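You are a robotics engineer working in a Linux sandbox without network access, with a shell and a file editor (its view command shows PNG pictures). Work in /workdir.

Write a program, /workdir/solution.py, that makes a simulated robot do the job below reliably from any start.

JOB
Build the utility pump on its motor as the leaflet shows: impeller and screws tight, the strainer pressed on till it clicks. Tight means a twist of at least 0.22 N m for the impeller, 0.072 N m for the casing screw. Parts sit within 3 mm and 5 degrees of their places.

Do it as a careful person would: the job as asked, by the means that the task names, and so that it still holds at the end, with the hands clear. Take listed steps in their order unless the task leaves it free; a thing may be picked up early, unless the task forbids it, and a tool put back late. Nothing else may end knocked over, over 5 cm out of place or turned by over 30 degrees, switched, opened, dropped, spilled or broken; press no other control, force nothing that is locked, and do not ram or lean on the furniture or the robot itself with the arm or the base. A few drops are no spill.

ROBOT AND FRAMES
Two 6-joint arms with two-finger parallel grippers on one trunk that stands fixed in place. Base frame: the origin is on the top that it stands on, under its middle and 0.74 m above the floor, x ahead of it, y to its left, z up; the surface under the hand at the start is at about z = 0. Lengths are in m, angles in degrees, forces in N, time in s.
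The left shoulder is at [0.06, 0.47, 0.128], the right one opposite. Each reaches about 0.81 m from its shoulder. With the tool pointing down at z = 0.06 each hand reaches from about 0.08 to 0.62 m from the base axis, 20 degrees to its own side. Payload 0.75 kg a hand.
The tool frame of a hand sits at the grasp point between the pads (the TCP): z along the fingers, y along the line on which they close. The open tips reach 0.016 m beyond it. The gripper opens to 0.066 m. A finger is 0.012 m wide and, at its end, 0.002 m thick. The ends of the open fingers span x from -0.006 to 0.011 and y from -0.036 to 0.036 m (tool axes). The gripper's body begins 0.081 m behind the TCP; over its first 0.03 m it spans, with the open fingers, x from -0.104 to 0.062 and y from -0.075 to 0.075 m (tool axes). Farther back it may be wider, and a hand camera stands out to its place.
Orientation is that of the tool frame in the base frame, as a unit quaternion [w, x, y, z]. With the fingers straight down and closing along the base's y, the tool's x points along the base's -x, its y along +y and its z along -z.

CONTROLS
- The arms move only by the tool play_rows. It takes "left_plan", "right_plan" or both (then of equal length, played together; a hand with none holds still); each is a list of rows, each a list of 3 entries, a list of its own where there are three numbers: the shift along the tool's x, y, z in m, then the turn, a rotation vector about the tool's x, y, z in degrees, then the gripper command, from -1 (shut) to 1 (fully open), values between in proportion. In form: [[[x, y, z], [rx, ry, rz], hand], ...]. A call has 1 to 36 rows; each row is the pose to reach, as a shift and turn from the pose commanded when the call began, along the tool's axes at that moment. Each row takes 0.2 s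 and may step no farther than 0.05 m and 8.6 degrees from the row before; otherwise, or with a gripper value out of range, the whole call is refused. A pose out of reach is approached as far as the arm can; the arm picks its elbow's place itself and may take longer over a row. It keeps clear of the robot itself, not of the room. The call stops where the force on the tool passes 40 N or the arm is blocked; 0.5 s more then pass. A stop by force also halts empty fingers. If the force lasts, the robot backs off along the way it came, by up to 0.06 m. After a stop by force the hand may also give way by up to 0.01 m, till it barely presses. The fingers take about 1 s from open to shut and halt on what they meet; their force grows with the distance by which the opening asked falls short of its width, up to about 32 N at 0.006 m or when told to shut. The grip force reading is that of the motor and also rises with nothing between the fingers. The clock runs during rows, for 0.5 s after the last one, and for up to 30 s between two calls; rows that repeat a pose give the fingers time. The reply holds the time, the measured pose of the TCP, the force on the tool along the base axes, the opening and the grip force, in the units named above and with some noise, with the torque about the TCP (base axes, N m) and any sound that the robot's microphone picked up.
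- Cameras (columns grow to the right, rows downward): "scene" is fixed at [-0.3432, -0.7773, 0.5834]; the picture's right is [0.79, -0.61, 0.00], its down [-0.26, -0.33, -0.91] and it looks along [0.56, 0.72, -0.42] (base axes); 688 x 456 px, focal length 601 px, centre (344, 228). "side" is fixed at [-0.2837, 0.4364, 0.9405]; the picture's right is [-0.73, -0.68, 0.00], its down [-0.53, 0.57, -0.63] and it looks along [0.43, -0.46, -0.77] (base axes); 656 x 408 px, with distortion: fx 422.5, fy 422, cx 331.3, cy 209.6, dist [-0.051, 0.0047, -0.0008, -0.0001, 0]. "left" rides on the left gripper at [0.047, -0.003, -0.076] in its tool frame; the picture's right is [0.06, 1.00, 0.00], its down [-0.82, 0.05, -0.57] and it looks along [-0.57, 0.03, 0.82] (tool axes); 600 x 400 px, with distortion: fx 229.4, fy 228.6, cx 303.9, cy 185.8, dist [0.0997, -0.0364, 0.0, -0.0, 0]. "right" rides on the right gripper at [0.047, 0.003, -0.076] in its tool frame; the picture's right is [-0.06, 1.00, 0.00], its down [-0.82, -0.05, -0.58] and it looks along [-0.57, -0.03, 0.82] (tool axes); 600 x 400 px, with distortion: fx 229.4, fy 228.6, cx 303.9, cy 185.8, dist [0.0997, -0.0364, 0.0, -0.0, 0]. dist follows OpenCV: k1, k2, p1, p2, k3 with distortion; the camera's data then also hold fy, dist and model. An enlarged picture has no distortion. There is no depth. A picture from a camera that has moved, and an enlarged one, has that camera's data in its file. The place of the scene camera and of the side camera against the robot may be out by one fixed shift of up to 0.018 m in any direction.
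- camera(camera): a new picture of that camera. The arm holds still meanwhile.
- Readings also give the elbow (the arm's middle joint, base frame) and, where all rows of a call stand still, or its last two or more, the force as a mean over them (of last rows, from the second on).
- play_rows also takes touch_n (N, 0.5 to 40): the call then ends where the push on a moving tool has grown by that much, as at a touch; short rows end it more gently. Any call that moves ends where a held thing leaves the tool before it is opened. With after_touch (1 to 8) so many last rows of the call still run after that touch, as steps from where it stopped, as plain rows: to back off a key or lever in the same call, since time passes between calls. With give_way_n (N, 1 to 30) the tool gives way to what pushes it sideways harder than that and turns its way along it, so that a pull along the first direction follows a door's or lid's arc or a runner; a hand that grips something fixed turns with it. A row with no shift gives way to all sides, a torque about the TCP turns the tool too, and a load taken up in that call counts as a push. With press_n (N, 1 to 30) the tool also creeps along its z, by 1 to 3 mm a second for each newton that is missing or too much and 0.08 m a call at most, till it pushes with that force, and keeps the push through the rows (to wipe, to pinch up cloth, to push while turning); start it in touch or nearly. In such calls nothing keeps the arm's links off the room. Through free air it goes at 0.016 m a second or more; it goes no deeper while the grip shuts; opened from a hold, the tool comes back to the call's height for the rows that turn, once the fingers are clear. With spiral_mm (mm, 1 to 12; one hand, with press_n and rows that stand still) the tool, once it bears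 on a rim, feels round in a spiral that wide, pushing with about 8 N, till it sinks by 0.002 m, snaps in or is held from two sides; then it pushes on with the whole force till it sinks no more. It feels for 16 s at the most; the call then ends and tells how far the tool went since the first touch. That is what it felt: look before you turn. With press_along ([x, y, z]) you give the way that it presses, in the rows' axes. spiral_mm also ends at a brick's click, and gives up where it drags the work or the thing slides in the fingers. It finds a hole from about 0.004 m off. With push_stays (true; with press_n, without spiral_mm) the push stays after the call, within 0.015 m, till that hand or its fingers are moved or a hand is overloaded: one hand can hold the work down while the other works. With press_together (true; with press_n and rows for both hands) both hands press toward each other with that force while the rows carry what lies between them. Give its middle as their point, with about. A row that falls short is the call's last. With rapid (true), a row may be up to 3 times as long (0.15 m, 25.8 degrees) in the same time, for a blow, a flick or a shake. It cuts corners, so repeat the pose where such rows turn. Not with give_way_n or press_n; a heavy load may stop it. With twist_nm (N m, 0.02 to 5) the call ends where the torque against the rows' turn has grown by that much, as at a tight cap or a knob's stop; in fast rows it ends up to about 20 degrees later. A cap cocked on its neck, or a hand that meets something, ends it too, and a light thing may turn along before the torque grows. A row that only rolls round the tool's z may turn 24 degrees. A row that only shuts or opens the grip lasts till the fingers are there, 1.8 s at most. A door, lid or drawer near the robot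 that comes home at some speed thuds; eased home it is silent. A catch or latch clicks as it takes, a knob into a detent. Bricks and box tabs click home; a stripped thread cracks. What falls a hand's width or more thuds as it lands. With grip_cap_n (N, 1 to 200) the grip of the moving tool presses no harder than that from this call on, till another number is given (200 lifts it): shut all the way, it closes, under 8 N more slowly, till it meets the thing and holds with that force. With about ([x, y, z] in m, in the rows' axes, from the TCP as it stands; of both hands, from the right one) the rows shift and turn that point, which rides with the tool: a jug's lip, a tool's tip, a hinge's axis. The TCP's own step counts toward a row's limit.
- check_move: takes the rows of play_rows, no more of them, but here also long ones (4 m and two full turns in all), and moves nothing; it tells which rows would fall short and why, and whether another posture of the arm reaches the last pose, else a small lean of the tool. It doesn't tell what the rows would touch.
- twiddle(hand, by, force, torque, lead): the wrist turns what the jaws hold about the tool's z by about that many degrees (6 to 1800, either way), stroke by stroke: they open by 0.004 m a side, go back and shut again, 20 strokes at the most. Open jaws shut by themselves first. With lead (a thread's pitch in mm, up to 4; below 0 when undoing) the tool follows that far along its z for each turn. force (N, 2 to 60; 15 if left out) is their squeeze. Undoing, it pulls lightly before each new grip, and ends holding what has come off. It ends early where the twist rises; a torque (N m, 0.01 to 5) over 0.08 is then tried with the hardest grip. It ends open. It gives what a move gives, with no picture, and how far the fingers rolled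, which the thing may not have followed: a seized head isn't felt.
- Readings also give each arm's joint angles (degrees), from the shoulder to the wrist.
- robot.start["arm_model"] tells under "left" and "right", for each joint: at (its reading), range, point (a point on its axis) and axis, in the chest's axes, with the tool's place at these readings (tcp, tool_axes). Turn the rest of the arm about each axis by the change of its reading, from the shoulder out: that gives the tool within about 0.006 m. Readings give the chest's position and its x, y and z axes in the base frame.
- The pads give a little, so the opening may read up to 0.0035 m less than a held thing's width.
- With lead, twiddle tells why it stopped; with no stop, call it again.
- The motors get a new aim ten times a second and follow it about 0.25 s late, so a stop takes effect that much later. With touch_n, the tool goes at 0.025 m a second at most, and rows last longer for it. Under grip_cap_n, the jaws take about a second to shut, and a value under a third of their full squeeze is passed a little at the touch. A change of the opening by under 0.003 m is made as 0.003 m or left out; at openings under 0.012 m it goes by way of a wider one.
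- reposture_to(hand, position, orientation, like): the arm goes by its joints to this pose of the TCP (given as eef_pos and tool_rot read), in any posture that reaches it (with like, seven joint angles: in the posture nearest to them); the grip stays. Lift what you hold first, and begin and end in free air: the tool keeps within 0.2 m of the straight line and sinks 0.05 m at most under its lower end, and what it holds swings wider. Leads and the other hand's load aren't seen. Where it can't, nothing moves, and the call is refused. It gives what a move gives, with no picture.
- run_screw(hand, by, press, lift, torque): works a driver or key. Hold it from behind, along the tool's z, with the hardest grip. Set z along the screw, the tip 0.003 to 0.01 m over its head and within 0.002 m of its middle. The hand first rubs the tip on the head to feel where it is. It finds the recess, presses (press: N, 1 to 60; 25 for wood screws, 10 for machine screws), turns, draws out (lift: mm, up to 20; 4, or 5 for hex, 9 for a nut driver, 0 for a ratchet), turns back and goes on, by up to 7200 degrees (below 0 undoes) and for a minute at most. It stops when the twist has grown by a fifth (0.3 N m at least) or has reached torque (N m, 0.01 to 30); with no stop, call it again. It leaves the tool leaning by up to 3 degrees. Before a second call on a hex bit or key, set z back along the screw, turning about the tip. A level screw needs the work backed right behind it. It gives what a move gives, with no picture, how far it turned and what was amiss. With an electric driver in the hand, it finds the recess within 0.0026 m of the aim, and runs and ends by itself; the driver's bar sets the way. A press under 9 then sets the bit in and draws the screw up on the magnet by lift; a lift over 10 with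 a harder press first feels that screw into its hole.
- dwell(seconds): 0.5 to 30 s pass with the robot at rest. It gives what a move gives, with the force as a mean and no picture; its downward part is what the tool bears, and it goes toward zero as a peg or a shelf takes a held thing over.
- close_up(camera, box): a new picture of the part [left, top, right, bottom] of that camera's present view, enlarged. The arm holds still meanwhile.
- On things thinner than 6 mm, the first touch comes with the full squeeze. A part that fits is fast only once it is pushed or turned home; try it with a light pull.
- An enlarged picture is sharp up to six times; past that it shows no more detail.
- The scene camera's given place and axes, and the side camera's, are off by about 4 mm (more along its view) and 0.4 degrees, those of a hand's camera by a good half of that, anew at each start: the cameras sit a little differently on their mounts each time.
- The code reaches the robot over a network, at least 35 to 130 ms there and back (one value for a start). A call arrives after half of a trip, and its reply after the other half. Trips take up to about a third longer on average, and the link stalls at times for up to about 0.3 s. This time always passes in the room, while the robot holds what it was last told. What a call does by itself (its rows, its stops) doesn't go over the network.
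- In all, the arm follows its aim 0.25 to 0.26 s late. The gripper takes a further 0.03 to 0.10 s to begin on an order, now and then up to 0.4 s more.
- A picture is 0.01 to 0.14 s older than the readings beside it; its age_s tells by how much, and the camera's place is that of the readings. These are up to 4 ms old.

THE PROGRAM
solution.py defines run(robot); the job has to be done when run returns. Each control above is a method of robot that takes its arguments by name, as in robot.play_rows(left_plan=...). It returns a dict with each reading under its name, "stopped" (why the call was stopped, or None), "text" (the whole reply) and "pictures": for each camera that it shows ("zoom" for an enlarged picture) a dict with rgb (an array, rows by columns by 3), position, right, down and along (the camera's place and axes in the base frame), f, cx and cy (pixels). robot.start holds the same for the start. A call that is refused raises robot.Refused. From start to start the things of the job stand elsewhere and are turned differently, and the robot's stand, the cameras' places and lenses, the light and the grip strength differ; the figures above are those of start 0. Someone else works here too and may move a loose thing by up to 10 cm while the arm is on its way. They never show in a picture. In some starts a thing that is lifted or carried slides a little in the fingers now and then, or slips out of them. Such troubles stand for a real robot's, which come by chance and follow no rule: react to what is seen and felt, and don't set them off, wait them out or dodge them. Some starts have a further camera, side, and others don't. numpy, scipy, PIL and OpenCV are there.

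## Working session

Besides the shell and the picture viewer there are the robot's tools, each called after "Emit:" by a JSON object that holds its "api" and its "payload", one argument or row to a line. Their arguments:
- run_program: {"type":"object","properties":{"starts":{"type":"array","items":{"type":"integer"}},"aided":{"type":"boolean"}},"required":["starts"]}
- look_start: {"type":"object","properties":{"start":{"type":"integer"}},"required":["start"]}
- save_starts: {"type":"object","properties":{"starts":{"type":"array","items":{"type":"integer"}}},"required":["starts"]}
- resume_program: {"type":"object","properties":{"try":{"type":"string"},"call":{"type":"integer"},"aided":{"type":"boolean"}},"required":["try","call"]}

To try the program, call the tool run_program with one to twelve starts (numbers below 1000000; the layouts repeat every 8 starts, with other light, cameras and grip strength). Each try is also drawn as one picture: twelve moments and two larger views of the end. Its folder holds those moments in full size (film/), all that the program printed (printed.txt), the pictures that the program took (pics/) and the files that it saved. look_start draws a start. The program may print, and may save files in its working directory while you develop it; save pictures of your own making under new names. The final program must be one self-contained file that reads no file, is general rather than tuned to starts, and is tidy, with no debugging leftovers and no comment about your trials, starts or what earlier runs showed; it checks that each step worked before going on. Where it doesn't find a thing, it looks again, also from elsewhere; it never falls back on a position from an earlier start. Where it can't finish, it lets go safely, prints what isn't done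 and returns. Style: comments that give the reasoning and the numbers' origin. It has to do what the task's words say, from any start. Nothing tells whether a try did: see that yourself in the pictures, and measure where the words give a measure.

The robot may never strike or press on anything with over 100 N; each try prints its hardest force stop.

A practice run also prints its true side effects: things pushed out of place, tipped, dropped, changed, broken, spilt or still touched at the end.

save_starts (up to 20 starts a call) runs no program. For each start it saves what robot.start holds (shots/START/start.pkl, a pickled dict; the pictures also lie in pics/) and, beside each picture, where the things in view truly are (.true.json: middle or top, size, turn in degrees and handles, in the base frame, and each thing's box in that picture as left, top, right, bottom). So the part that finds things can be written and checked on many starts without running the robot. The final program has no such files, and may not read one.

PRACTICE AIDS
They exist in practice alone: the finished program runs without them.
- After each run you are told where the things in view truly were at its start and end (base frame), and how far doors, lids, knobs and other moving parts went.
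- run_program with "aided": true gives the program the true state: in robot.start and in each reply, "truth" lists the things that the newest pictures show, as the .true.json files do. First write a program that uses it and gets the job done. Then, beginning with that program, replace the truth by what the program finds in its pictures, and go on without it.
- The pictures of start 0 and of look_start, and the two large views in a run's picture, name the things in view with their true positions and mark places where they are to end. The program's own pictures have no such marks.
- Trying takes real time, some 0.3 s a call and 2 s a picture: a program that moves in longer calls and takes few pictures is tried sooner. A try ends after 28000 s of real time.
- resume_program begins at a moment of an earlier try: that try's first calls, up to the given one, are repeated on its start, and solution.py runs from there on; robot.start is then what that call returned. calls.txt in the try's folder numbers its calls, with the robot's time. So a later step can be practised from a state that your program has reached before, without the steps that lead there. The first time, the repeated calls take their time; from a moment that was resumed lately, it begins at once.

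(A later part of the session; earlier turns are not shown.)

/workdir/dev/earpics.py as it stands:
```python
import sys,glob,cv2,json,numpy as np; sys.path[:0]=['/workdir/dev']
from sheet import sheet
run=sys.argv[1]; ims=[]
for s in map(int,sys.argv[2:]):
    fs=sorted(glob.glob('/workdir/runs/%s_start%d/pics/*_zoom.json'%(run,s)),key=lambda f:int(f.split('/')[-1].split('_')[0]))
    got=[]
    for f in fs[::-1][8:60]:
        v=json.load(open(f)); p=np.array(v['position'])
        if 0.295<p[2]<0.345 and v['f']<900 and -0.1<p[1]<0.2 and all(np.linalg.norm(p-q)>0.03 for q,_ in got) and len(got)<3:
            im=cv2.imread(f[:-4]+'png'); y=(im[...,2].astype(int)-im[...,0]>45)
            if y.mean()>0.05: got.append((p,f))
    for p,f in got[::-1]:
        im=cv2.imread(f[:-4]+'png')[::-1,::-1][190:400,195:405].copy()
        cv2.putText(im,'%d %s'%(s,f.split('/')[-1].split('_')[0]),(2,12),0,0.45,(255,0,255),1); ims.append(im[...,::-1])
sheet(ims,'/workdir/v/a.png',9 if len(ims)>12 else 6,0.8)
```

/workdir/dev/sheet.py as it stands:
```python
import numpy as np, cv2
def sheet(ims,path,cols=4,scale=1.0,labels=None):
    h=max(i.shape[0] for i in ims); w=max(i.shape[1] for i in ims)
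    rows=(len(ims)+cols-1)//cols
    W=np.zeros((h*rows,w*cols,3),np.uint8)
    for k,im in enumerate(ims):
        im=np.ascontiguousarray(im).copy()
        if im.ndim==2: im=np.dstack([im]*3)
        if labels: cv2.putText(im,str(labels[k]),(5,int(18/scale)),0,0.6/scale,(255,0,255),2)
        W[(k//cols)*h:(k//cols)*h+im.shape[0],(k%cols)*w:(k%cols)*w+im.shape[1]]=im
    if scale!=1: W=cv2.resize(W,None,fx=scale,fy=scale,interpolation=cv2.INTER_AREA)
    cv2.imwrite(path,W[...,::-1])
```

Emit:
{"api": "run_program", "payload": {
  "starts": [136,137,138,139,140,141,142,143,144,145,146,147]
}}

```text
start 136: the program ran to its end; ended at 1427 s after 1038 calls; force stops 0; side effects: none; picture: runs/088_start136/film.png
truly, at the start (base frame, m): seal seat middle [0.115, 0.262, 0.005], turned -109.0 degrees; shaft seal middle [0.004, 0.246, 0.006], turned -70.0 degrees; casing gasket middle [0.201, 0.363, 0.016], turned -90.0 degrees; volute casing middle [0.29, -0.226, 0.025], turned -85.0 degrees; impeller middle [0.11, 0.167, 0.006], turned -81.0 degrees; casing screw middle [0.072, -0.126, 0.029], turned -109.0 degrees; casing screw middle [0.059, -0.163, 0.029], turned -109.0 degrees; casing screw middle [0.046, -0.201, 0.029], turned -109.0 degrees; inlet strainer middle [0.256, -0.388, 0.012], turned -78.0 degrees; leaflet middle [0.408, 0.126, 0.133], turned -85.0 degrees; gasket rest middle [0.201, 0.363, 0.007], turned -90.0 degrees; screw holder middle [0.059, -0.163, 0.012], turned -109.0 degrees; stubby screwdriver middle [0.038, -0.299, 0.054], turned 97.0 degrees; driver holder middle [0.04, -0.302, 0.018], turned -73.0 degrees
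truly, at the end (base frame, m): seal seat middle [0.176, 0.03, 0.105], turned -108.0 degrees; shaft seal middle [0.176, 0.03, 0.116], turned -41.0 degrees; casing gasket middle [0.175, 0.03, 0.102], turned -158.0 degrees; volute casing middle [0.184, 0.018, 0.129], turned -90.0 degrees; impeller middle [0.176, 0.03, 0.127], turned 68.0 degrees; casing screw middle [0.236, 0.03, 0.119], turned 27.0 degrees; casing screw middle [0.142, 0.079, 0.119], turned 43.0 degrees; casing screw middle [0.142, -0.019, 0.119], turned 48.0 degrees; inlet strainer middle [0.176, 0.03, 0.152], turned -23.0 degrees; gasket rest middle [0.201, 0.363, 0.007], turned -90.0 degrees; stubby screwdriver middle [0.04, -0.299, 0.054], turned 120.0 degrees; driver holder middle [0.04, -0.302, 0.018], turned -73.0 degrees; leaflet middle [0.408, 0.126, 0.133], turned -85.0 degrees; screw holder middle [0.059, -0.163, 0.012], turned -109.0 degrees
The pump is built.

start 137: the program ran to its end; ended at 1290 s after 962 calls; force stops 0; side effects: none; picture: runs/088_start137/film.png
truly, at the start (base frame, m): seal seat middle [0.008, 0.202, 0.005], turned -55.0 degrees; shaft seal middle [0.176, 0.189, 0.006], turned -99.0 degrees; casing gasket middle [0.249, 0.423, 0.016], turned -83.0 degrees; volute casing middle [0.189, -0.217, 0.025], turned -84.0 degrees; impeller middle [0.261, 0.263, 0.006], turned -94.0 degrees; casing screw middle [0.055, -0.118, 0.029], turned -82.0 degrees; casing screw middle [0.06, -0.158, 0.029], turned -82.0 degrees; inlet strainer middle [0.196, -0.399, 0.012], turned -112.0 degrees; gasket rest middle [0.249, 0.423, 0.007], turned -83.0 degrees; stubby screwdriver middle [0.02, -0.31, 0.054], turned 61.0 degrees; driver holder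 middle [0.02, -0.313, 0.018], turned -109.0 degrees
truly, at the end (base frame, m): seal seat middle [0.176, 0.03, 0.105], turned -30.0 degrees; casing gasket middle [0.176, 0.03, 0.102], turned -156.0 degrees; volute casing middle [0.185, 0.019, 0.129], turned -89.0 degrees; impeller middle [0.176, 0.03, 0.127], turned 19.0 degrees; casing screw middle [0.236, 0.03, 0.119], turned 25.0 degrees; inlet strainer middle [0.176, 0.031, 0.152], turned -63.0 degrees; gasket rest middle [0.249, 0.423, 0.007], turned -83.0 degrees; stubby screwdriver middle [0.022, -0.309, 0.054], turned 97.0 degrees; driver holder middle [0.02, -0.313, 0.018], turned -109.0 degrees; screw holder middle [0.06, -0.158, 0.012], turned -82.0 degrees
The pump is built.

start 138: the program ran to its end; ended at 1399 s after 989 calls; force stops 0; side effects: none; picture: runs/088_start138/film.png
truly, at the start (base frame, m): seal seat middle [0.016, 0.224, 0.005], turned -117.0 degrees; shaft seal middle [-0.083, 0.243, 0.006], turned -115.0 degrees; casing gasket middle [0.202, 0.328, 0.016], turned -91.0 degrees; volute casing middle [0.175, -0.173, 0.025], turned -73.0 degrees; impeller middle [0.098, 0.315, 0.006], turned -79.0 degrees; casing screw middle [-0.007, -0.103, 0.029], turned -58.0 degrees; casing screw middle [0.015, -0.137, 0.029], turned -58.0 degrees; casing screw middle [0.036, -0.171, 0.029], turned -58.0 degrees; inlet strainer middle [0.139, -0.339, 0.012], turned -66.0 degrees; gasket rest middle [0.202, 0.328, 0.007], turned -91.0 degrees; leaflet middle [0.393, 0.154, 0.133], turned -90.0 degrees; stubby screwdriver middle [0.026, -0.298, 0.054], turned 78.0 degrees; bearing box middle [0.611, -0.42, 0.04], turned -96.0 degrees; driver holder middle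 [0.027, -0.302, 0.018], turned -93.0 degrees
truly, at the end (base frame, m): seal seat middle [0.126, 0.08, 0.105], turned -97.0 degrees; shaft seal middle [0.126, 0.08, 0.116], turned -77.0 degrees; casing gasket middle [0.126, 0.08, 0.102], turned -164.0 degrees; volute casing middle [0.135, 0.069, 0.129], turned -89.0 degrees; impeller middle [0.126, 0.08, 0.127], turned 58.0 degrees; casing screw middle [0.092, 0.031, 0.119], turned 139.0 degrees; casing screw middle [0.092, 0.129, 0.119], turned 132.0 degrees; casing screw middle [0.186, 0.08, 0.119], turned 65.0 degrees; inlet strainer middle [0.126, 0.081, 0.152], turned -38.0 degrees; gasket rest middle [0.202, 0.328, 0.007], turned -91.0 degrees; stubby screwdriver middle [0.026, -0.295, 0.054], turned 85.0 degrees; leaflet middle [0.393, 0.154, 0.133], turned -90.0 degrees; driver holder middle [0.027, -0.3, 0.018], turned -93.0 degrees; bearing box middle [0.611, -0.42, 0.04], turned -96.0 degrees
The pump is built.

start 139: the program ran to its end; ended at 1404 s after 1019 calls; force stops 0; side effects: none; picture: runs/088_start139/film.png
truly, at the start (base frame, m): seal seat middle [0.017, 0.243, 0.005], turned -60.0 degrees; shaft seal middle [0.064, 0.308, 0.006], turned -68.0 degrees; casing gasket middle [0.202, 0.353, 0.016], turned -91.0 degrees; volute casing middle [0.23, -0.197, 0.025], turned -76.0 degrees; impeller middle [0.028, 0.124, 0.006], turned -103.0 degrees; casing screw middle [0.041, -0.136, 0.029], turned -55.0 degrees; casing screw middle [0.064, -0.169, 0.029], turned -55.0 degrees; casing screw middle [0.087, -0.201, 0.029], turned -55.0 degrees; inlet strainer middle [0.194, -0.35, 0.012], turned -104.0 degrees; gasket rest middle [0.202, 0.353, 0.007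], turned -91.0 degrees; stubby screwdriver middle [0.064, -0.308, 0.054], turned 52.0 degrees; driver holder middle [0.064, -0.312, 0.018], turned -118.0 degrees
truly, at the end (base frame, m): seal seat middle [0.176, 0.03, 0.105], turned -35.0 degrees; shaft seal middle [0.176, 0.03, 0.116], turned -55.0 degrees; casing gasket middle [0.175, 0.03, 0.102], turned -158.0 degrees; volute casing middle [0.185, 0.018, 0.129], turned -91.0 degrees; impeller middle [0.176, 0.03, 0.127], turned 19.0 degrees; casing screw middle [0.142, -0.019, 0.119], turned 108.0 degrees; casing screw middle [0.142, 0.079, 0.119], turned 102.0 degrees; casing screw middle [0.236, 0.03, 0.119], turned 99.0 degrees; inlet strainer middle [0.176, 0.03, 0.152], turned -74.0 degrees; gasket rest middle [0.202, 0.352, 0.007], turned -91.0 degrees; stubby screwdriver middle [0.065, -0.307, 0.054], turned 67.0 degrees; driver holder middle [0.064, -0.312, 0.018], turned -118.0 degrees; screw holder middle [0.064, -0.169, 0.012], turned -55.0 degrees; leaflet middle [0.449, -0.073, 0.133], turned -93.0 degrees
The pump is built.

start 140: the program ran to its end; ended at 1631 s after 1171 calls; force stops 0; side effects: none; picture: runs/088_start140/film.png
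truly, at the start (base frame, m): seal seat middle [0.024, 0.257, 0.005], turned -53.0 degrees; shaft seal middle [0.137, 0.185, 0.006], turned -53.0 degrees; casing gasket middle [0.268, 0.395, 0.016], turned -85.0 degrees; volute casing middle [0.294, -0.206, 0.025], turned -81.0 degrees; impeller middle [0.149, 0.254, 0.006], turned -116.0 degrees; casing screw middle [0.038, -0.095, 0.029], turned -108.0 degrees; casing screw middle [0.026, -0.133, 0.029], turned -108.0 degrees; casing screw middle [0.013, -0.171, 0.029], turned -108.0 degrees; inlet strainer middle [0.189, -0.363, 0.012], turned -59.0 degrees; gasket rest middle [0.268, 0.395, 0.007], turned -85.0 degrees; leaflet middle [0.492, 0.158, 0.133], turned -105.0 degrees; stubby screwdriver middle [0.063, -0.309, 0.054], turned 87.0 degrees; driver holder middle [0.065, -0.312, 0.018], turned -83.0 degrees
truly, at the end (base frame, m): seal seat middle [0.176, 0.03, 0.105], turned -30.0 degrees; shaft seal middle [0.176, 0.03, 0.116], turned -54.0 degrees; casing gasket middle [0.175, 0.03, 0.102], turned -155.0 degrees; volute casing middle [0.185, 0.018, 0.129], turned -91.0 degrees; impeller middle [0.176, 0.03, 0.127], turned 19.0 degrees; casing screw middle [0.142, -0.019, 0.119], turned 52.0 degrees; casing screw middle [0.142, 0.079, 0.119], turned 30.0 degrees; casing screw middle [0.236, 0.03, 0.119], turned 10.0 degrees; inlet strainer middle [0.176, 0.03, 0.152], turned -22.0 degrees; gasket rest middle [0.268, 0.395, 0.007], turned -85.0 degrees; stubby screwdriver middle [0.063, -0.307, 0.054], turned 84.0 degrees; driver holder middle [0.065, -0.312, 0.018], turned -83.0 degrees; leaflet middle [0.492, 0.158, 0.133], turned -105.0 degrees
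Trying to run the first screw down: the fingers missed a screw's head.
The pump is built.

start 141: the program ran to its end; ended at 1360 s after 921 calls; force stops 0; side effects: none; picture: runs/088_start141/film.png
truly, at the start (base frame, m): seal seat middle [0.197, -0.154, 0.005], turned 93.0 degrees; shaft seal middle [0.112, -0.061, 0.006], turned 96.0 degrees; casing gasket middle [0.137, -0.291, 0.016], turned 116.0 degrees; volute casing middle [0.016, 0.265, 0.025], turned 106.0 degrees; impeller middle [0.032, -0.11, 0.006], turned 116.0 degrees; casing screw middle [0.271, 0.126, 0.029], turned 121.0 degrees; casing screw middle [0.251, 0.161, 0.029], turned 121.0 degrees; casing screw middle [0.23, 0.195, 0.029], turned 121.0 degrees; inlet strainer middle [0.175, 0.374, 0.012], turned 74.0 degrees; screw holder middle [0.251, 0.161, 0.012], turned 121.0 degrees; gasket rest middle [0.137, -0.291, 0.007], turned 116.0 degrees; stubby screwdriver middle [0.245, 0.461, 0.054], turned -95.0 degrees; driver holder middle [0.243, 0.464, 0.018], turned 95.0 degrees
truly, at the end (base frame, m): seal seat middle [0.124, 0.07, 0.105], turned 111.0 degrees; shaft seal middle [0.124, 0.07, 0.116], turned 96.0 degrees; casing gasket middle [0.124, 0.069, 0.102], turned 171.0 degrees; volute casing middle [0.115, 0.081, 0.129], turned 90.0 degrees; impeller middle [0.124, 0.07, 0.127], turned 30.0 degrees; casing screw middle [0.064, 0.07, 0.119], turned -139.0 degrees; casing screw middle [0.158, 0.021, 0.119], turned -66.0 degrees; casing screw middle [0.158, 0.119, 0.119], turned -62.0 degrees; inlet strainer middle [0.124, 0.069, 0.152], turned 38.0 degrees; stubby screwdriver middle [0.244, 0.459, 0.054], turned -82.0 degrees; driver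 holder middle [0.243, 0.464, 0.018], turned 95.0 degrees; gasket rest middle [0.137, -0.291, 0.007], turned 116.0 degrees; screw holder middle [0.251, 0.161, 0.012], turned 121.0 degrees
Trying to fit the gasket: the gasket doesn't show in the fingers as it should.
The pump is built.

start 142: the program ran to its end; ended at 1494 s after 1124 calls; force stops 0; side effects: none; picture: runs/088_start142/film.png
truly, at the start (base frame, m): seal seat middle [0.107, 0.207, 0.005], turned -118.0 degrees; shaft seal middle [0.058, 0.297, 0.006], turned -61.0 degrees; casing gasket middle [0.265, 0.391, 0.016], turned -97.0 degrees; volute casing middle [0.233, -0.204, 0.025], turned -71.0 degrees; impeller middle [0.03, 0.162, 0.006], turned -52.0 degrees; casing screw middle [0.093, -0.132, 0.029], turned -113.0 degrees; casing screw middle [0.077, -0.168, 0.029], turned -113.0 degrees; casing screw middle [0.062, -0.205, 0.029], turned -113.0 degrees; inlet strainer middle [0.204, -0.348, 0.012], turned -83.0 degrees; gasket rest middle [0.265, 0.391, 0.007], turned -97.0 degrees; stubby screwdriver middle [0.037, -0.312, 0.054], turned 81.0 degrees; leaflet middle [0.49, -0.071, 0.133], turned -79.0 degrees; driver holder middle [0.039, -0.315, 0.018], turned -89.0 degrees
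truly, at the end (base frame, m): seal seat middle [0.176, 0.03, 0.105], turned -112.0 degrees; shaft seal middle [0.176, 0.03, 0.116], turned -46.0 degrees; casing gasket middle [0.175, 0.03, 0.102], turned -158.0 degrees; volute casing middle [0.185, 0.019, 0.129], turned -90.0 degrees; impeller middle [0.176, 0.03, 0.127], turned 111.0 degrees; casing screw middle [0.142, -0.019, 0.119], turned 36.0 degrees; casing screw middle [0.142, 0.079, 0.119], turned 64.0 degrees; casing screw middle [0.236, 0.03, 0.119], turned -21.0 degrees; inlet strainer middle [0.176, 0.031, 0.152], turned -45.0 degrees; gasket rest middle [0.265, 0.391, 0.007], turned -97.0 degrees; stubby screwdriver middle [0.039, -0.311, 0.054], turned 92.0 degrees; driver holder middle [0.039, -0.315, 0.018], turned -89.0 degrees; screw holder middle [0.077, -0.168, 0.012], turned -113.0 degrees
The pump is built.

start 143: the program ran to its end; ended at 1344 s after 983 calls; force stops 0; side effects: none; picture: runs/088_start143/film.png
truly, at the start (base frame, m): seal seat middle [0.036, 0.229, 0.005], turned -107.0 degrees; shaft seal middle [-0.038, 0.166, 0.006], turned -94.0 degrees; casing gasket middle [0.231, 0.377, 0.016], turned -128.0 degrees; volute casing middle [0.281, -0.207, 0.025], turned -89.0 degrees; impeller middle [0.257, 0.225, 0.006], turned -76.0 degrees; casing screw middle [0.017, -0.115, 0.029], turned -76.0 degrees; casing screw middle [0.027, -0.154, 0.029], turned -76.0 degrees; casing screw middle [0.037, -0.193, 0.029], turned -76.0 degrees; inlet strainer middle [0.228, -0.396, 0.012], turned -61.0 degrees; leaflet middle [0.476, 0.14, 0.133], turned -79.0 degrees; gasket rest middle [0.231, 0.377, 0.007], turned -128.0 degrees; screw holder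 middle [0.027, -0.154, 0.012], turned -76.0 degrees; stubby screwdriver middle [0.05, -0.284, 0.054], turned 83.0 degrees; driver holder middle [0.052, -0.287, 0.018], turned -87.0 degrees
truly, at the end (base frame, m): seal seat middle [0.176, 0.03, 0.105], turned -86.0 degrees; shaft seal middle [0.176, 0.03, 0.116], turned -62.0 degrees; casing gasket middle [0.176, 0.03, 0.102], turned -168.0 degrees; volute casing middle [0.184, 0.019, 0.129], turned -89.0 degrees; impeller middle [0.176, 0.03, 0.127], turned 41.0 degrees; casing screw middle [0.236, 0.03, 0.119], turned 60.0 degrees; inlet strainer middle [0.176, 0.031, 0.152], turned -8.0 degrees; gasket rest middle [0.231, 0.377, 0.007], turned -128.0 degrees; stubby screwdriver middle [0.052, -0.283, 0.054], turned 98.0 degrees; driver holder middle [0.052, -0.287, 0.018], turned -87.0 degrees; leaflet middle [0.476, 0.14, 0.133], turned -79.0 degrees; screw holder middle [0.027, -0.154, 0.012], turned -76.0 degrees
The pump is built.

start 144: the program ran to its end; ended at 1307 s after 912 calls; force stops 0; side effects: none; picture: runs/088_start144/film.png
truly, at the start (base frame, m): seal seat middle [0.115, 0.262, 0.005], turned -110.0 degrees; shaft seal middle [0.004, 0.246, 0.006], turned -70.0 degrees; casing gasket middle [0.201, 0.363, 0.016], turned -90.0 degrees; volute casing middle [0.29, -0.226, 0.025], turned -85.0 degrees; impeller middle [0.11, 0.167, 0.006], turned -81.0 degrees; casing screw middle [0.072, -0.126, 0.029], turned -109.0 degrees; casing screw middle [0.059, -0.163, 0.029], turned -109.0 degrees; casing screw middle [0.046, -0.201, 0.029], turned -109.0 degrees; inlet strainer middle [0.256, -0.388, 0.012], turned -78.0 degrees; leaflet middle [0.408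, 0.125, 0.133], turned -85.0 degrees; gasket rest middle [0.201, 0.363, 0.007], turned -90.0 degrees; stubby screwdriver middle [0.038, -0.299, 0.054], turned 97.0 degrees; driver holder middle [0.04, -0.302, 0.018], turned -73.0 degrees
truly, at the end (base frame, m): seal seat middle [0.176, 0.03, 0.105], turned -109.0 degrees; shaft seal middle [0.176, 0.03, 0.116], turned -42.0 degrees; casing gasket middle [0.175, 0.03, 0.102], turned -158.0 degrees; volute casing middle [0.185, 0.019, 0.129], turned -89.0 degrees; impeller middle [0.176, 0.03, 0.127], turned 65.0 degrees; casing screw middle [0.236, 0.03, 0.119], turned 6.0 degrees; inlet strainer middle [0.176, 0.031, 0.152], turned -23.0 degrees; gasket rest middle [0.201, 0.363, 0.007], turned -91.0 degrees; stubby screwdriver middle [0.037, -0.297, 0.054], turned 91.0 degrees; driver holder middle [0.04, -0.302, 0.018], turned -73.0 degrees; leaflet middle [0.408, 0.125, 0.133], turned -85.0 degrees; screw holder middle [0.059, -0.163, 0.012], turned -109.0 degrees
The pump is built.

start 145: the program ran to its end; ended at 1307 s after 986 calls; force stops 0; side effects: none; picture: runs/088_start145/film.png
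truly, at the start (base frame, m): seal seat middle [0.008, 0.202, 0.005], turned -55.0 degrees; shaft seal middle [0.176, 0.189, 0.006], turned -99.0 degrees; casing gasket middle [0.249, 0.423, 0.016], turned -83.0 degrees; volute casing middle [0.189, -0.217, 0.025], turned -84.0 degrees; impeller middle [0.261, 0.263, 0.006], turned -94.0 degrees; casing screw middle [0.055, -0.118, 0.029], turned -82.0 degrees; casing screw middle [0.06, -0.158, 0.029], turned -82.0 degrees; casing screw middle [0.066, -0.198, 0.029], turned -82.0 degrees; inlet strainer middle [0.196, -0.399, 0.012], turned -112.0 degrees; gasket rest middle [0.249, 0.423, 0.007], turned -83.0 degrees; stubby screwdriver middle [0.02, -0.31, 0.054], turned 61.0 degrees; driver holder middle [0.02, -0.313, 0.018], turned -109.0 degrees; leaflet middle [0.483, -0.071, 0.133], turned -106.0 degrees
truly, at the end (base frame, m): seal seat middle [0.176, 0.03, 0.105], turned -30.0 degrees; shaft seal middle [0.176, 0.03, 0.116], turned -130.0 degrees; casing gasket middle [0.176, 0.03, 0.102], turned -156.0 degrees; volute casing middle [0.184, 0.018, 0.129], turned -90.0 degrees; impeller middle [0.176, 0.03, 0.127], turned 21.0 degrees; casing screw middle [0.142, -0.019, 0.119], turned 101.0 degrees; casing screw middle [0.142, 0.079, 0.119], turned 81.0 degrees; casing screw middle [0.236, 0.03, 0.119], turned 76.0 degrees; inlet strainer middle [0.176, 0.03, 0.152], turned -63.0 degrees; gasket rest middle [0.249, 0.423, 0.007], turned -83.0 degrees; stubby screwdriver middle [0.021, -0.308, 0.054], turned 70.0 degrees; driver holder middle [0.02, -0.313, 0.018], turned -109.0 degrees; screw holder middle [0.06, -0.158, 0.012], turned -82.0 degrees
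The pump is built.

start 146: the program ran to its end; ended at 1534 s after 1159 calls; force stops 0; side effects: none; picture: runs/088_start146/film.png
truly, at the start (base frame, m): seal seat middle [0.016, 0.224, 0.005], turned -117.0 degrees; shaft seal middle [-0.083, 0.243, 0.006], turned -115.0 degrees; casing gasket middle [0.202, 0.328, 0.016], turned -91.0 degrees; volute casing middle [0.175, -0.173, 0.025], turned -73.0 degrees; impeller middle [0.098, 0.315, 0.006], turned -79.0 degrees; casing screw middle [-0.007, -0.103, 0.029], turned -58.0 degrees; casing screw middle [0.015, -0.137, 0.029], turned -58.0 degrees; casing screw middle [0.036, -0.171, 0.029], turned -58.0 degrees; inlet strainer middle [0.139, -0.339, 0.012], turned -66.0 degrees; leaflet middle [0.393, 0.154, 0.133], turned -90.0 degrees; gasket rest middle [0.202, 0.328, 0.007], turned -91.0 degrees; stubby screwdriver middle [0.026, -0.298, 0.054], turned 78.0 degrees; bearing box middle [0.611, -0.42, 0.04], turned -96.0 degrees; driver holder middle [0.027, -0.302, 0.018], turned -93.0 degrees
truly, at the end (base frame, m): seal seat middle [0.126, 0.08, 0.105], turned -98.0 degrees; shaft seal middle [0.126, 0.08, 0.116], turned -78.0 degrees; casing gasket middle [0.126, 0.08, 0.102], turned -165.0 degrees; volute casing middle [0.135, 0.069, 0.129], turned -90.0 degrees; impeller middle [0.126, 0.08, 0.127], turned 59.0 degrees; casing screw middle [0.092, 0.031, 0.119], turned 139.0 degrees; casing screw middle [0.092, 0.129, 0.119], turned 112.0 degrees; casing screw middle [0.186, 0.08, 0.119], turned 53.0 degrees; inlet strainer middle [0.126, 0.081, 0.152], turned -38.0 degrees; gasket rest middle [0.202, 0.328, 0.007], turned -91.0 degrees; stubby screwdriver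 middle [0.028, -0.299, 0.054], turned 105.0 degrees; leaflet middle [0.393, 0.154, 0.133], turned -90.0 degrees; driver holder middle [0.027, -0.301, 0.018], turned -93.0 degrees; bearing box middle [0.611, -0.42, 0.04], turned -96.0 degrees
Trying to tighten the first screw: the screwdriver doesn't show in the fingers as it should.
The pump is built.

start 147: the program ran to its end; ended at 1262 s after 973 calls; force stops 0; side effects: none; picture: runs/088_start147/film.png
truly, at the start (base frame, m): seal seat middle [0.017, 0.243, 0.005], turned -60.0 degrees; shaft seal middle [0.064, 0.308, 0.006], turned -68.0 degrees; casing gasket middle [0.202, 0.353, 0.016], turned -91.0 degrees; volute casing middle [0.23, -0.197, 0.025], turned -76.0 degrees; impeller middle [0.028, 0.124, 0.006], turned -103.0 degrees; casing screw middle [0.041, -0.136, 0.029], turned -55.0 degrees; casing screw middle [0.064, -0.169, 0.029], turned -55.0 degrees; casing screw middle [0.087, -0.201, 0.029], turned -55.0 degrees; inlet strainer middle [0.194, -0.35, 0.012], turned -104.0 degrees; gasket rest middle [0.202, 0.353, 0.007], turned -91.0 degrees; stubby screwdriver middle [0.064, -0.308, 0.054], turned 52.0 degrees; leaflet middle [0.449, -0.073, 0.133], turned -93.0 degrees; driver holder middle [0.064, -0.312, 0.018], turned -118.0 degrees
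truly, at the end (base frame, m): seal seat middle [0.176, 0.03, 0.105], turned -35.0 degrees; shaft seal middle [0.176, 0.03, 0.116], turned -54.0 degrees; casing gasket middle [0.176, 0.03, 0.102], turned -158.0 degrees; volute casing middle [0.185, 0.019, 0.129], turned -90.0 degrees; impeller middle [0.176, 0.03, 0.127], turned 23.0 degrees; casing screw middle [0.142, -0.019, 0.119], turned 81.0 degrees; casing screw middle [0.142, 0.079, 0.119], turned 106.0 degrees; casing screw middle [0.236, 0.03, 0.119], turned 78.0 degrees; inlet strainer middle [0.176, 0.031, 0.152], turned -68.0 degrees; gasket rest middle [0.202, 0.352, 0.007], turned -91.0 degrees; stubby screwdriver middle [0.065, -0.308, 0.054], turned 65.0 degrees; driver holder middle [0.064, -0.312, 0.018], turned -118.0 degrees; screw holder middle [0.064, -0.169, 0.012], turned -55.0 degrees; leaflet middle [0.449, -0.073, 0.133], turned -93.0 degrees
The pump is built.
```

```bash
cd /workdir && python3 dev/earpics.py 088 137 143 144 146 && cp v/a.png v/ears.png && python3 - <<'E'
import glob,json,cv2,numpy as np,sys
sys.path[:0]=['/workdir/dev']
from sheet import sheet
def pics(s):
    return sorted(glob.glob('/workdir/runs/088_start%d/pics/*_zoom.png'%s),key=lambda f:int(f.split('/')[-1].split('_')[0]))
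def tile(f,s):
    im=cv2.imread(f)[::-1,::-1].copy(); cv2.putText(im,'%d %s'%(s,f.split('/')[-1].split('_')[0]),(5,30),0,1.1,(255,0,255),3); return im[...,::-1]
# 141: pictures that show the red gasket
o=[]
for f in pics(141):
    n=int(f.split('/')[-1].split('_')[0])
    if 270<n<400:
        im=cv2.imread(f).astype(int); red=((im[...,2]-im[...,1]>60)&(im[...,1]-im[...,0]<25)).mean()
        if red>0.003: o.append(tile(f,141))
print(len(o)); sheet(o[:18],'/workdir/v/b.png',6,0.33)
o=[tile(f,137) for f in pics(137) if 165<int(f.split('/')[-1].split('_')[0])<235]
print(len(o)); sheet(o[-18:],'/workdir/v/c.png',6,0.33)
E
```

```text
15
16
```

View /workdir/v/ears.png

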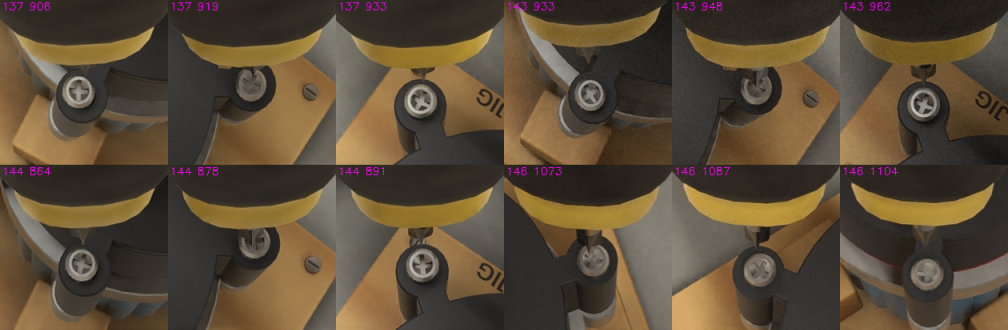

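View /workdir/v/b.png

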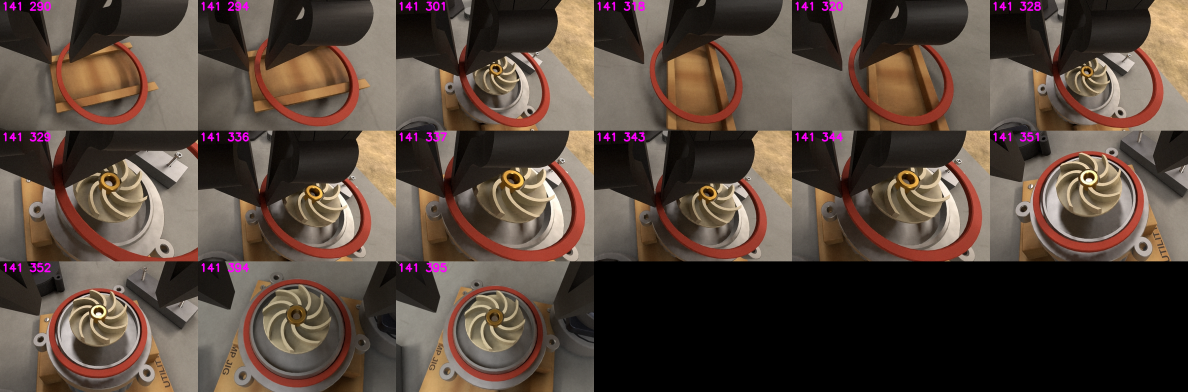

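View /workdir/v/c.png

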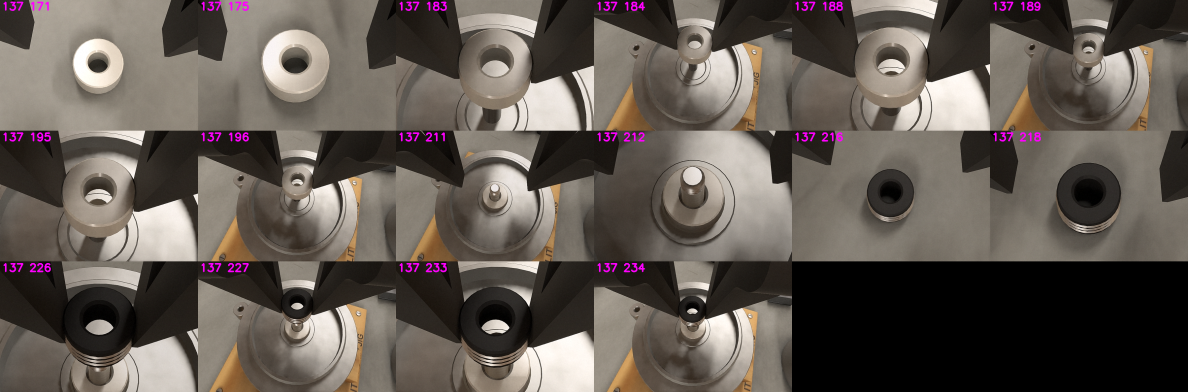

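```bash
cd /workdir && python3 - <<'E'
import glob,json,cv2,numpy as np,sys
sys.path[:0]=['/workdir/dev']
from sheet import sheet
num=lambda f:int(f.split('/')[-1].split('_')[0])
def pics(s): return sorted(glob.glob('/workdir/runs/088_start%d/pics/*_zoom.png'%s),key=num)
def tile(f,s):
    im=cv2.imread(f)[::-1,::-1].copy(); cv2.putText(im,'%d %d'%(s,num(f)),(5,30),0,1.1,(255,0,255),3); return im[...,::-1]
o=[tile(f,137) for f in pics(137) if 235<num(f)<300][:6]
d=[]
for f in pics(146):
    if num(f)>760:
        im=cv2.imread(f).astype(int); y=((im[...,2]-im[...,0]>70)&(im[...,2]-im[...,1]<38)).mean()
        if y>0.01: d.append(tile(f,146))
print(len(d)); sheet(o+d[:24],'/workdir/v/b.png',6,0.33)
E
cat runs/088_start1{40,41,46}/printed.txt
```

```text
51
Trying to run the first screw down: the fingers missed a screw's head.
The pump is built.
Trying to fit the gasket: the gasket doesn't show in the fingers as it should.
The pump is built.
Trying to tighten the first screw: the screwdriver doesn't show in the fingers as it should.
The pump is built.
```

View /workdir/v/b.png

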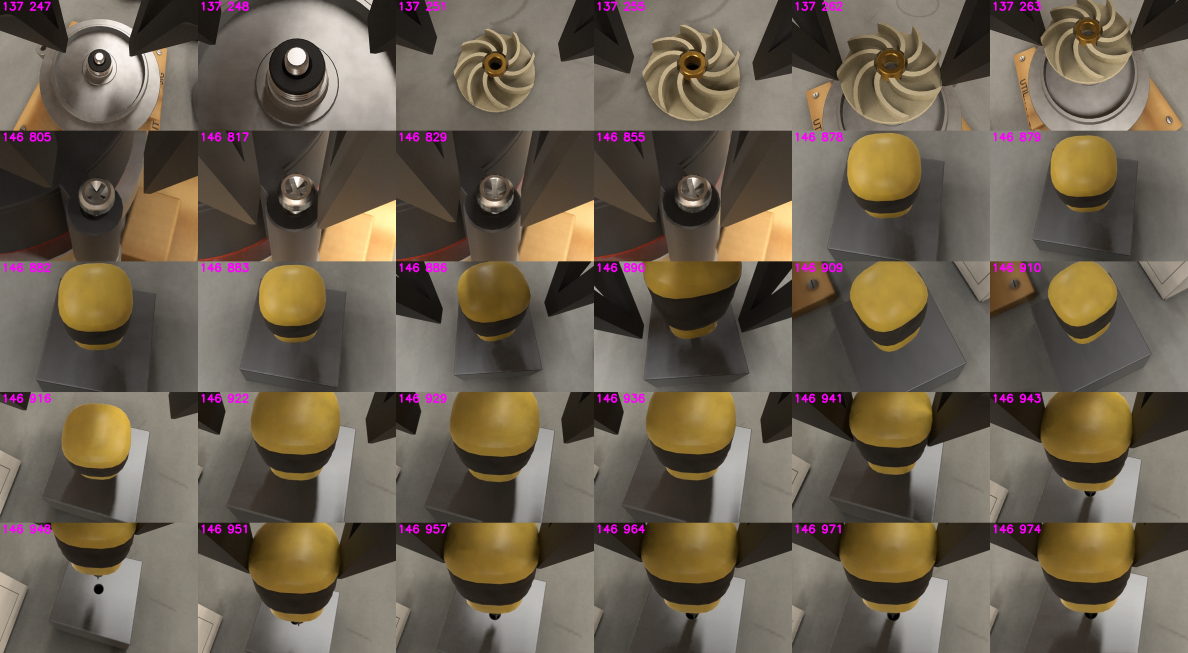

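View /workdir/runs/088_start146/film.png

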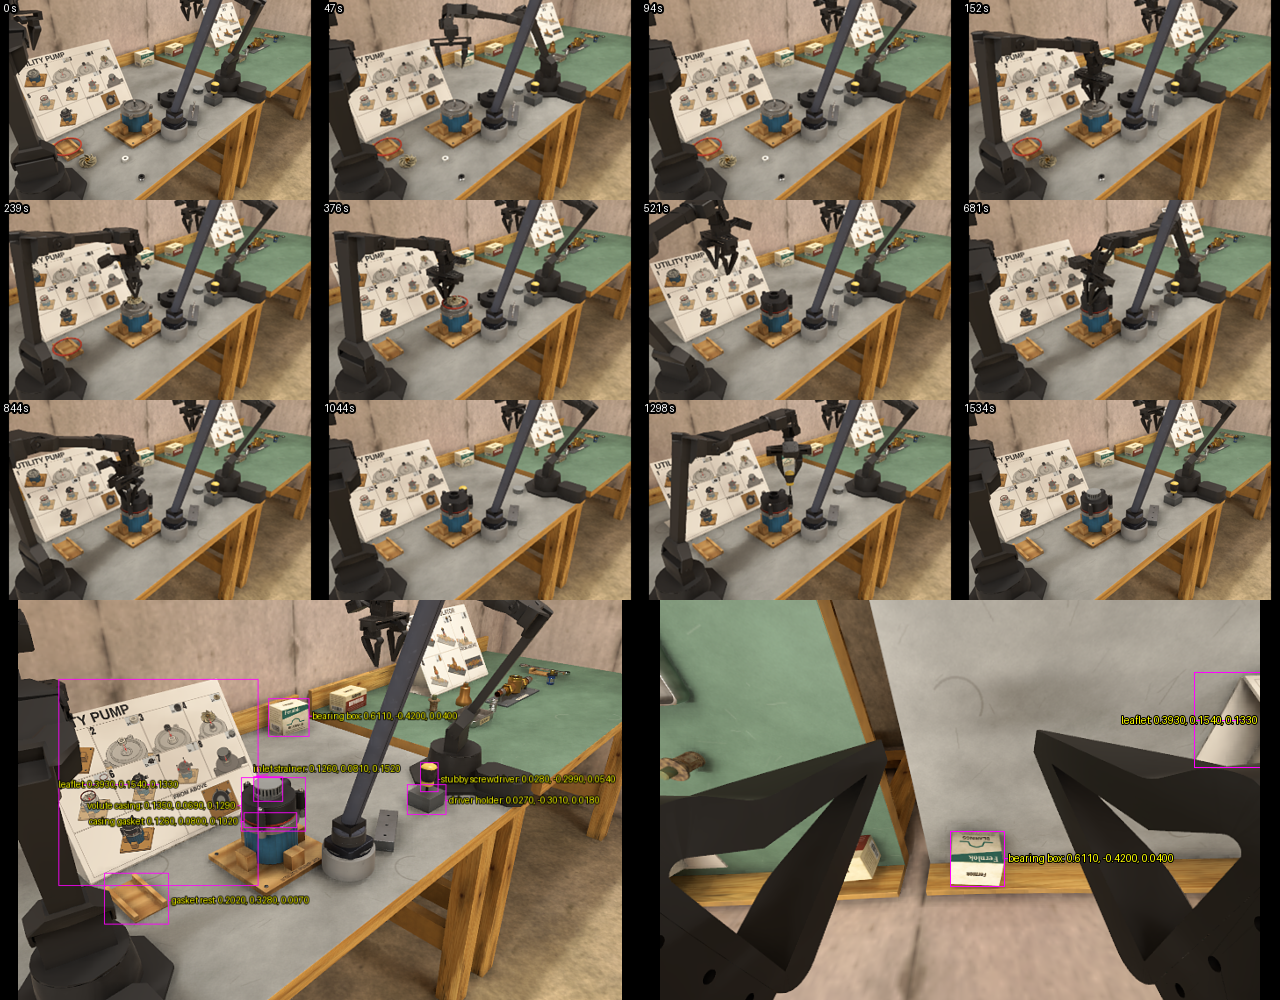

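```bash
cd /workdir && cmp solution.py runs/088_start147/solution.py && echo "solution.py is the file that ran" && grep -c -E "BUILD-DROP|sys\.path|open\(" solution.py
```

```text
solution.py is the file that ran
0
```

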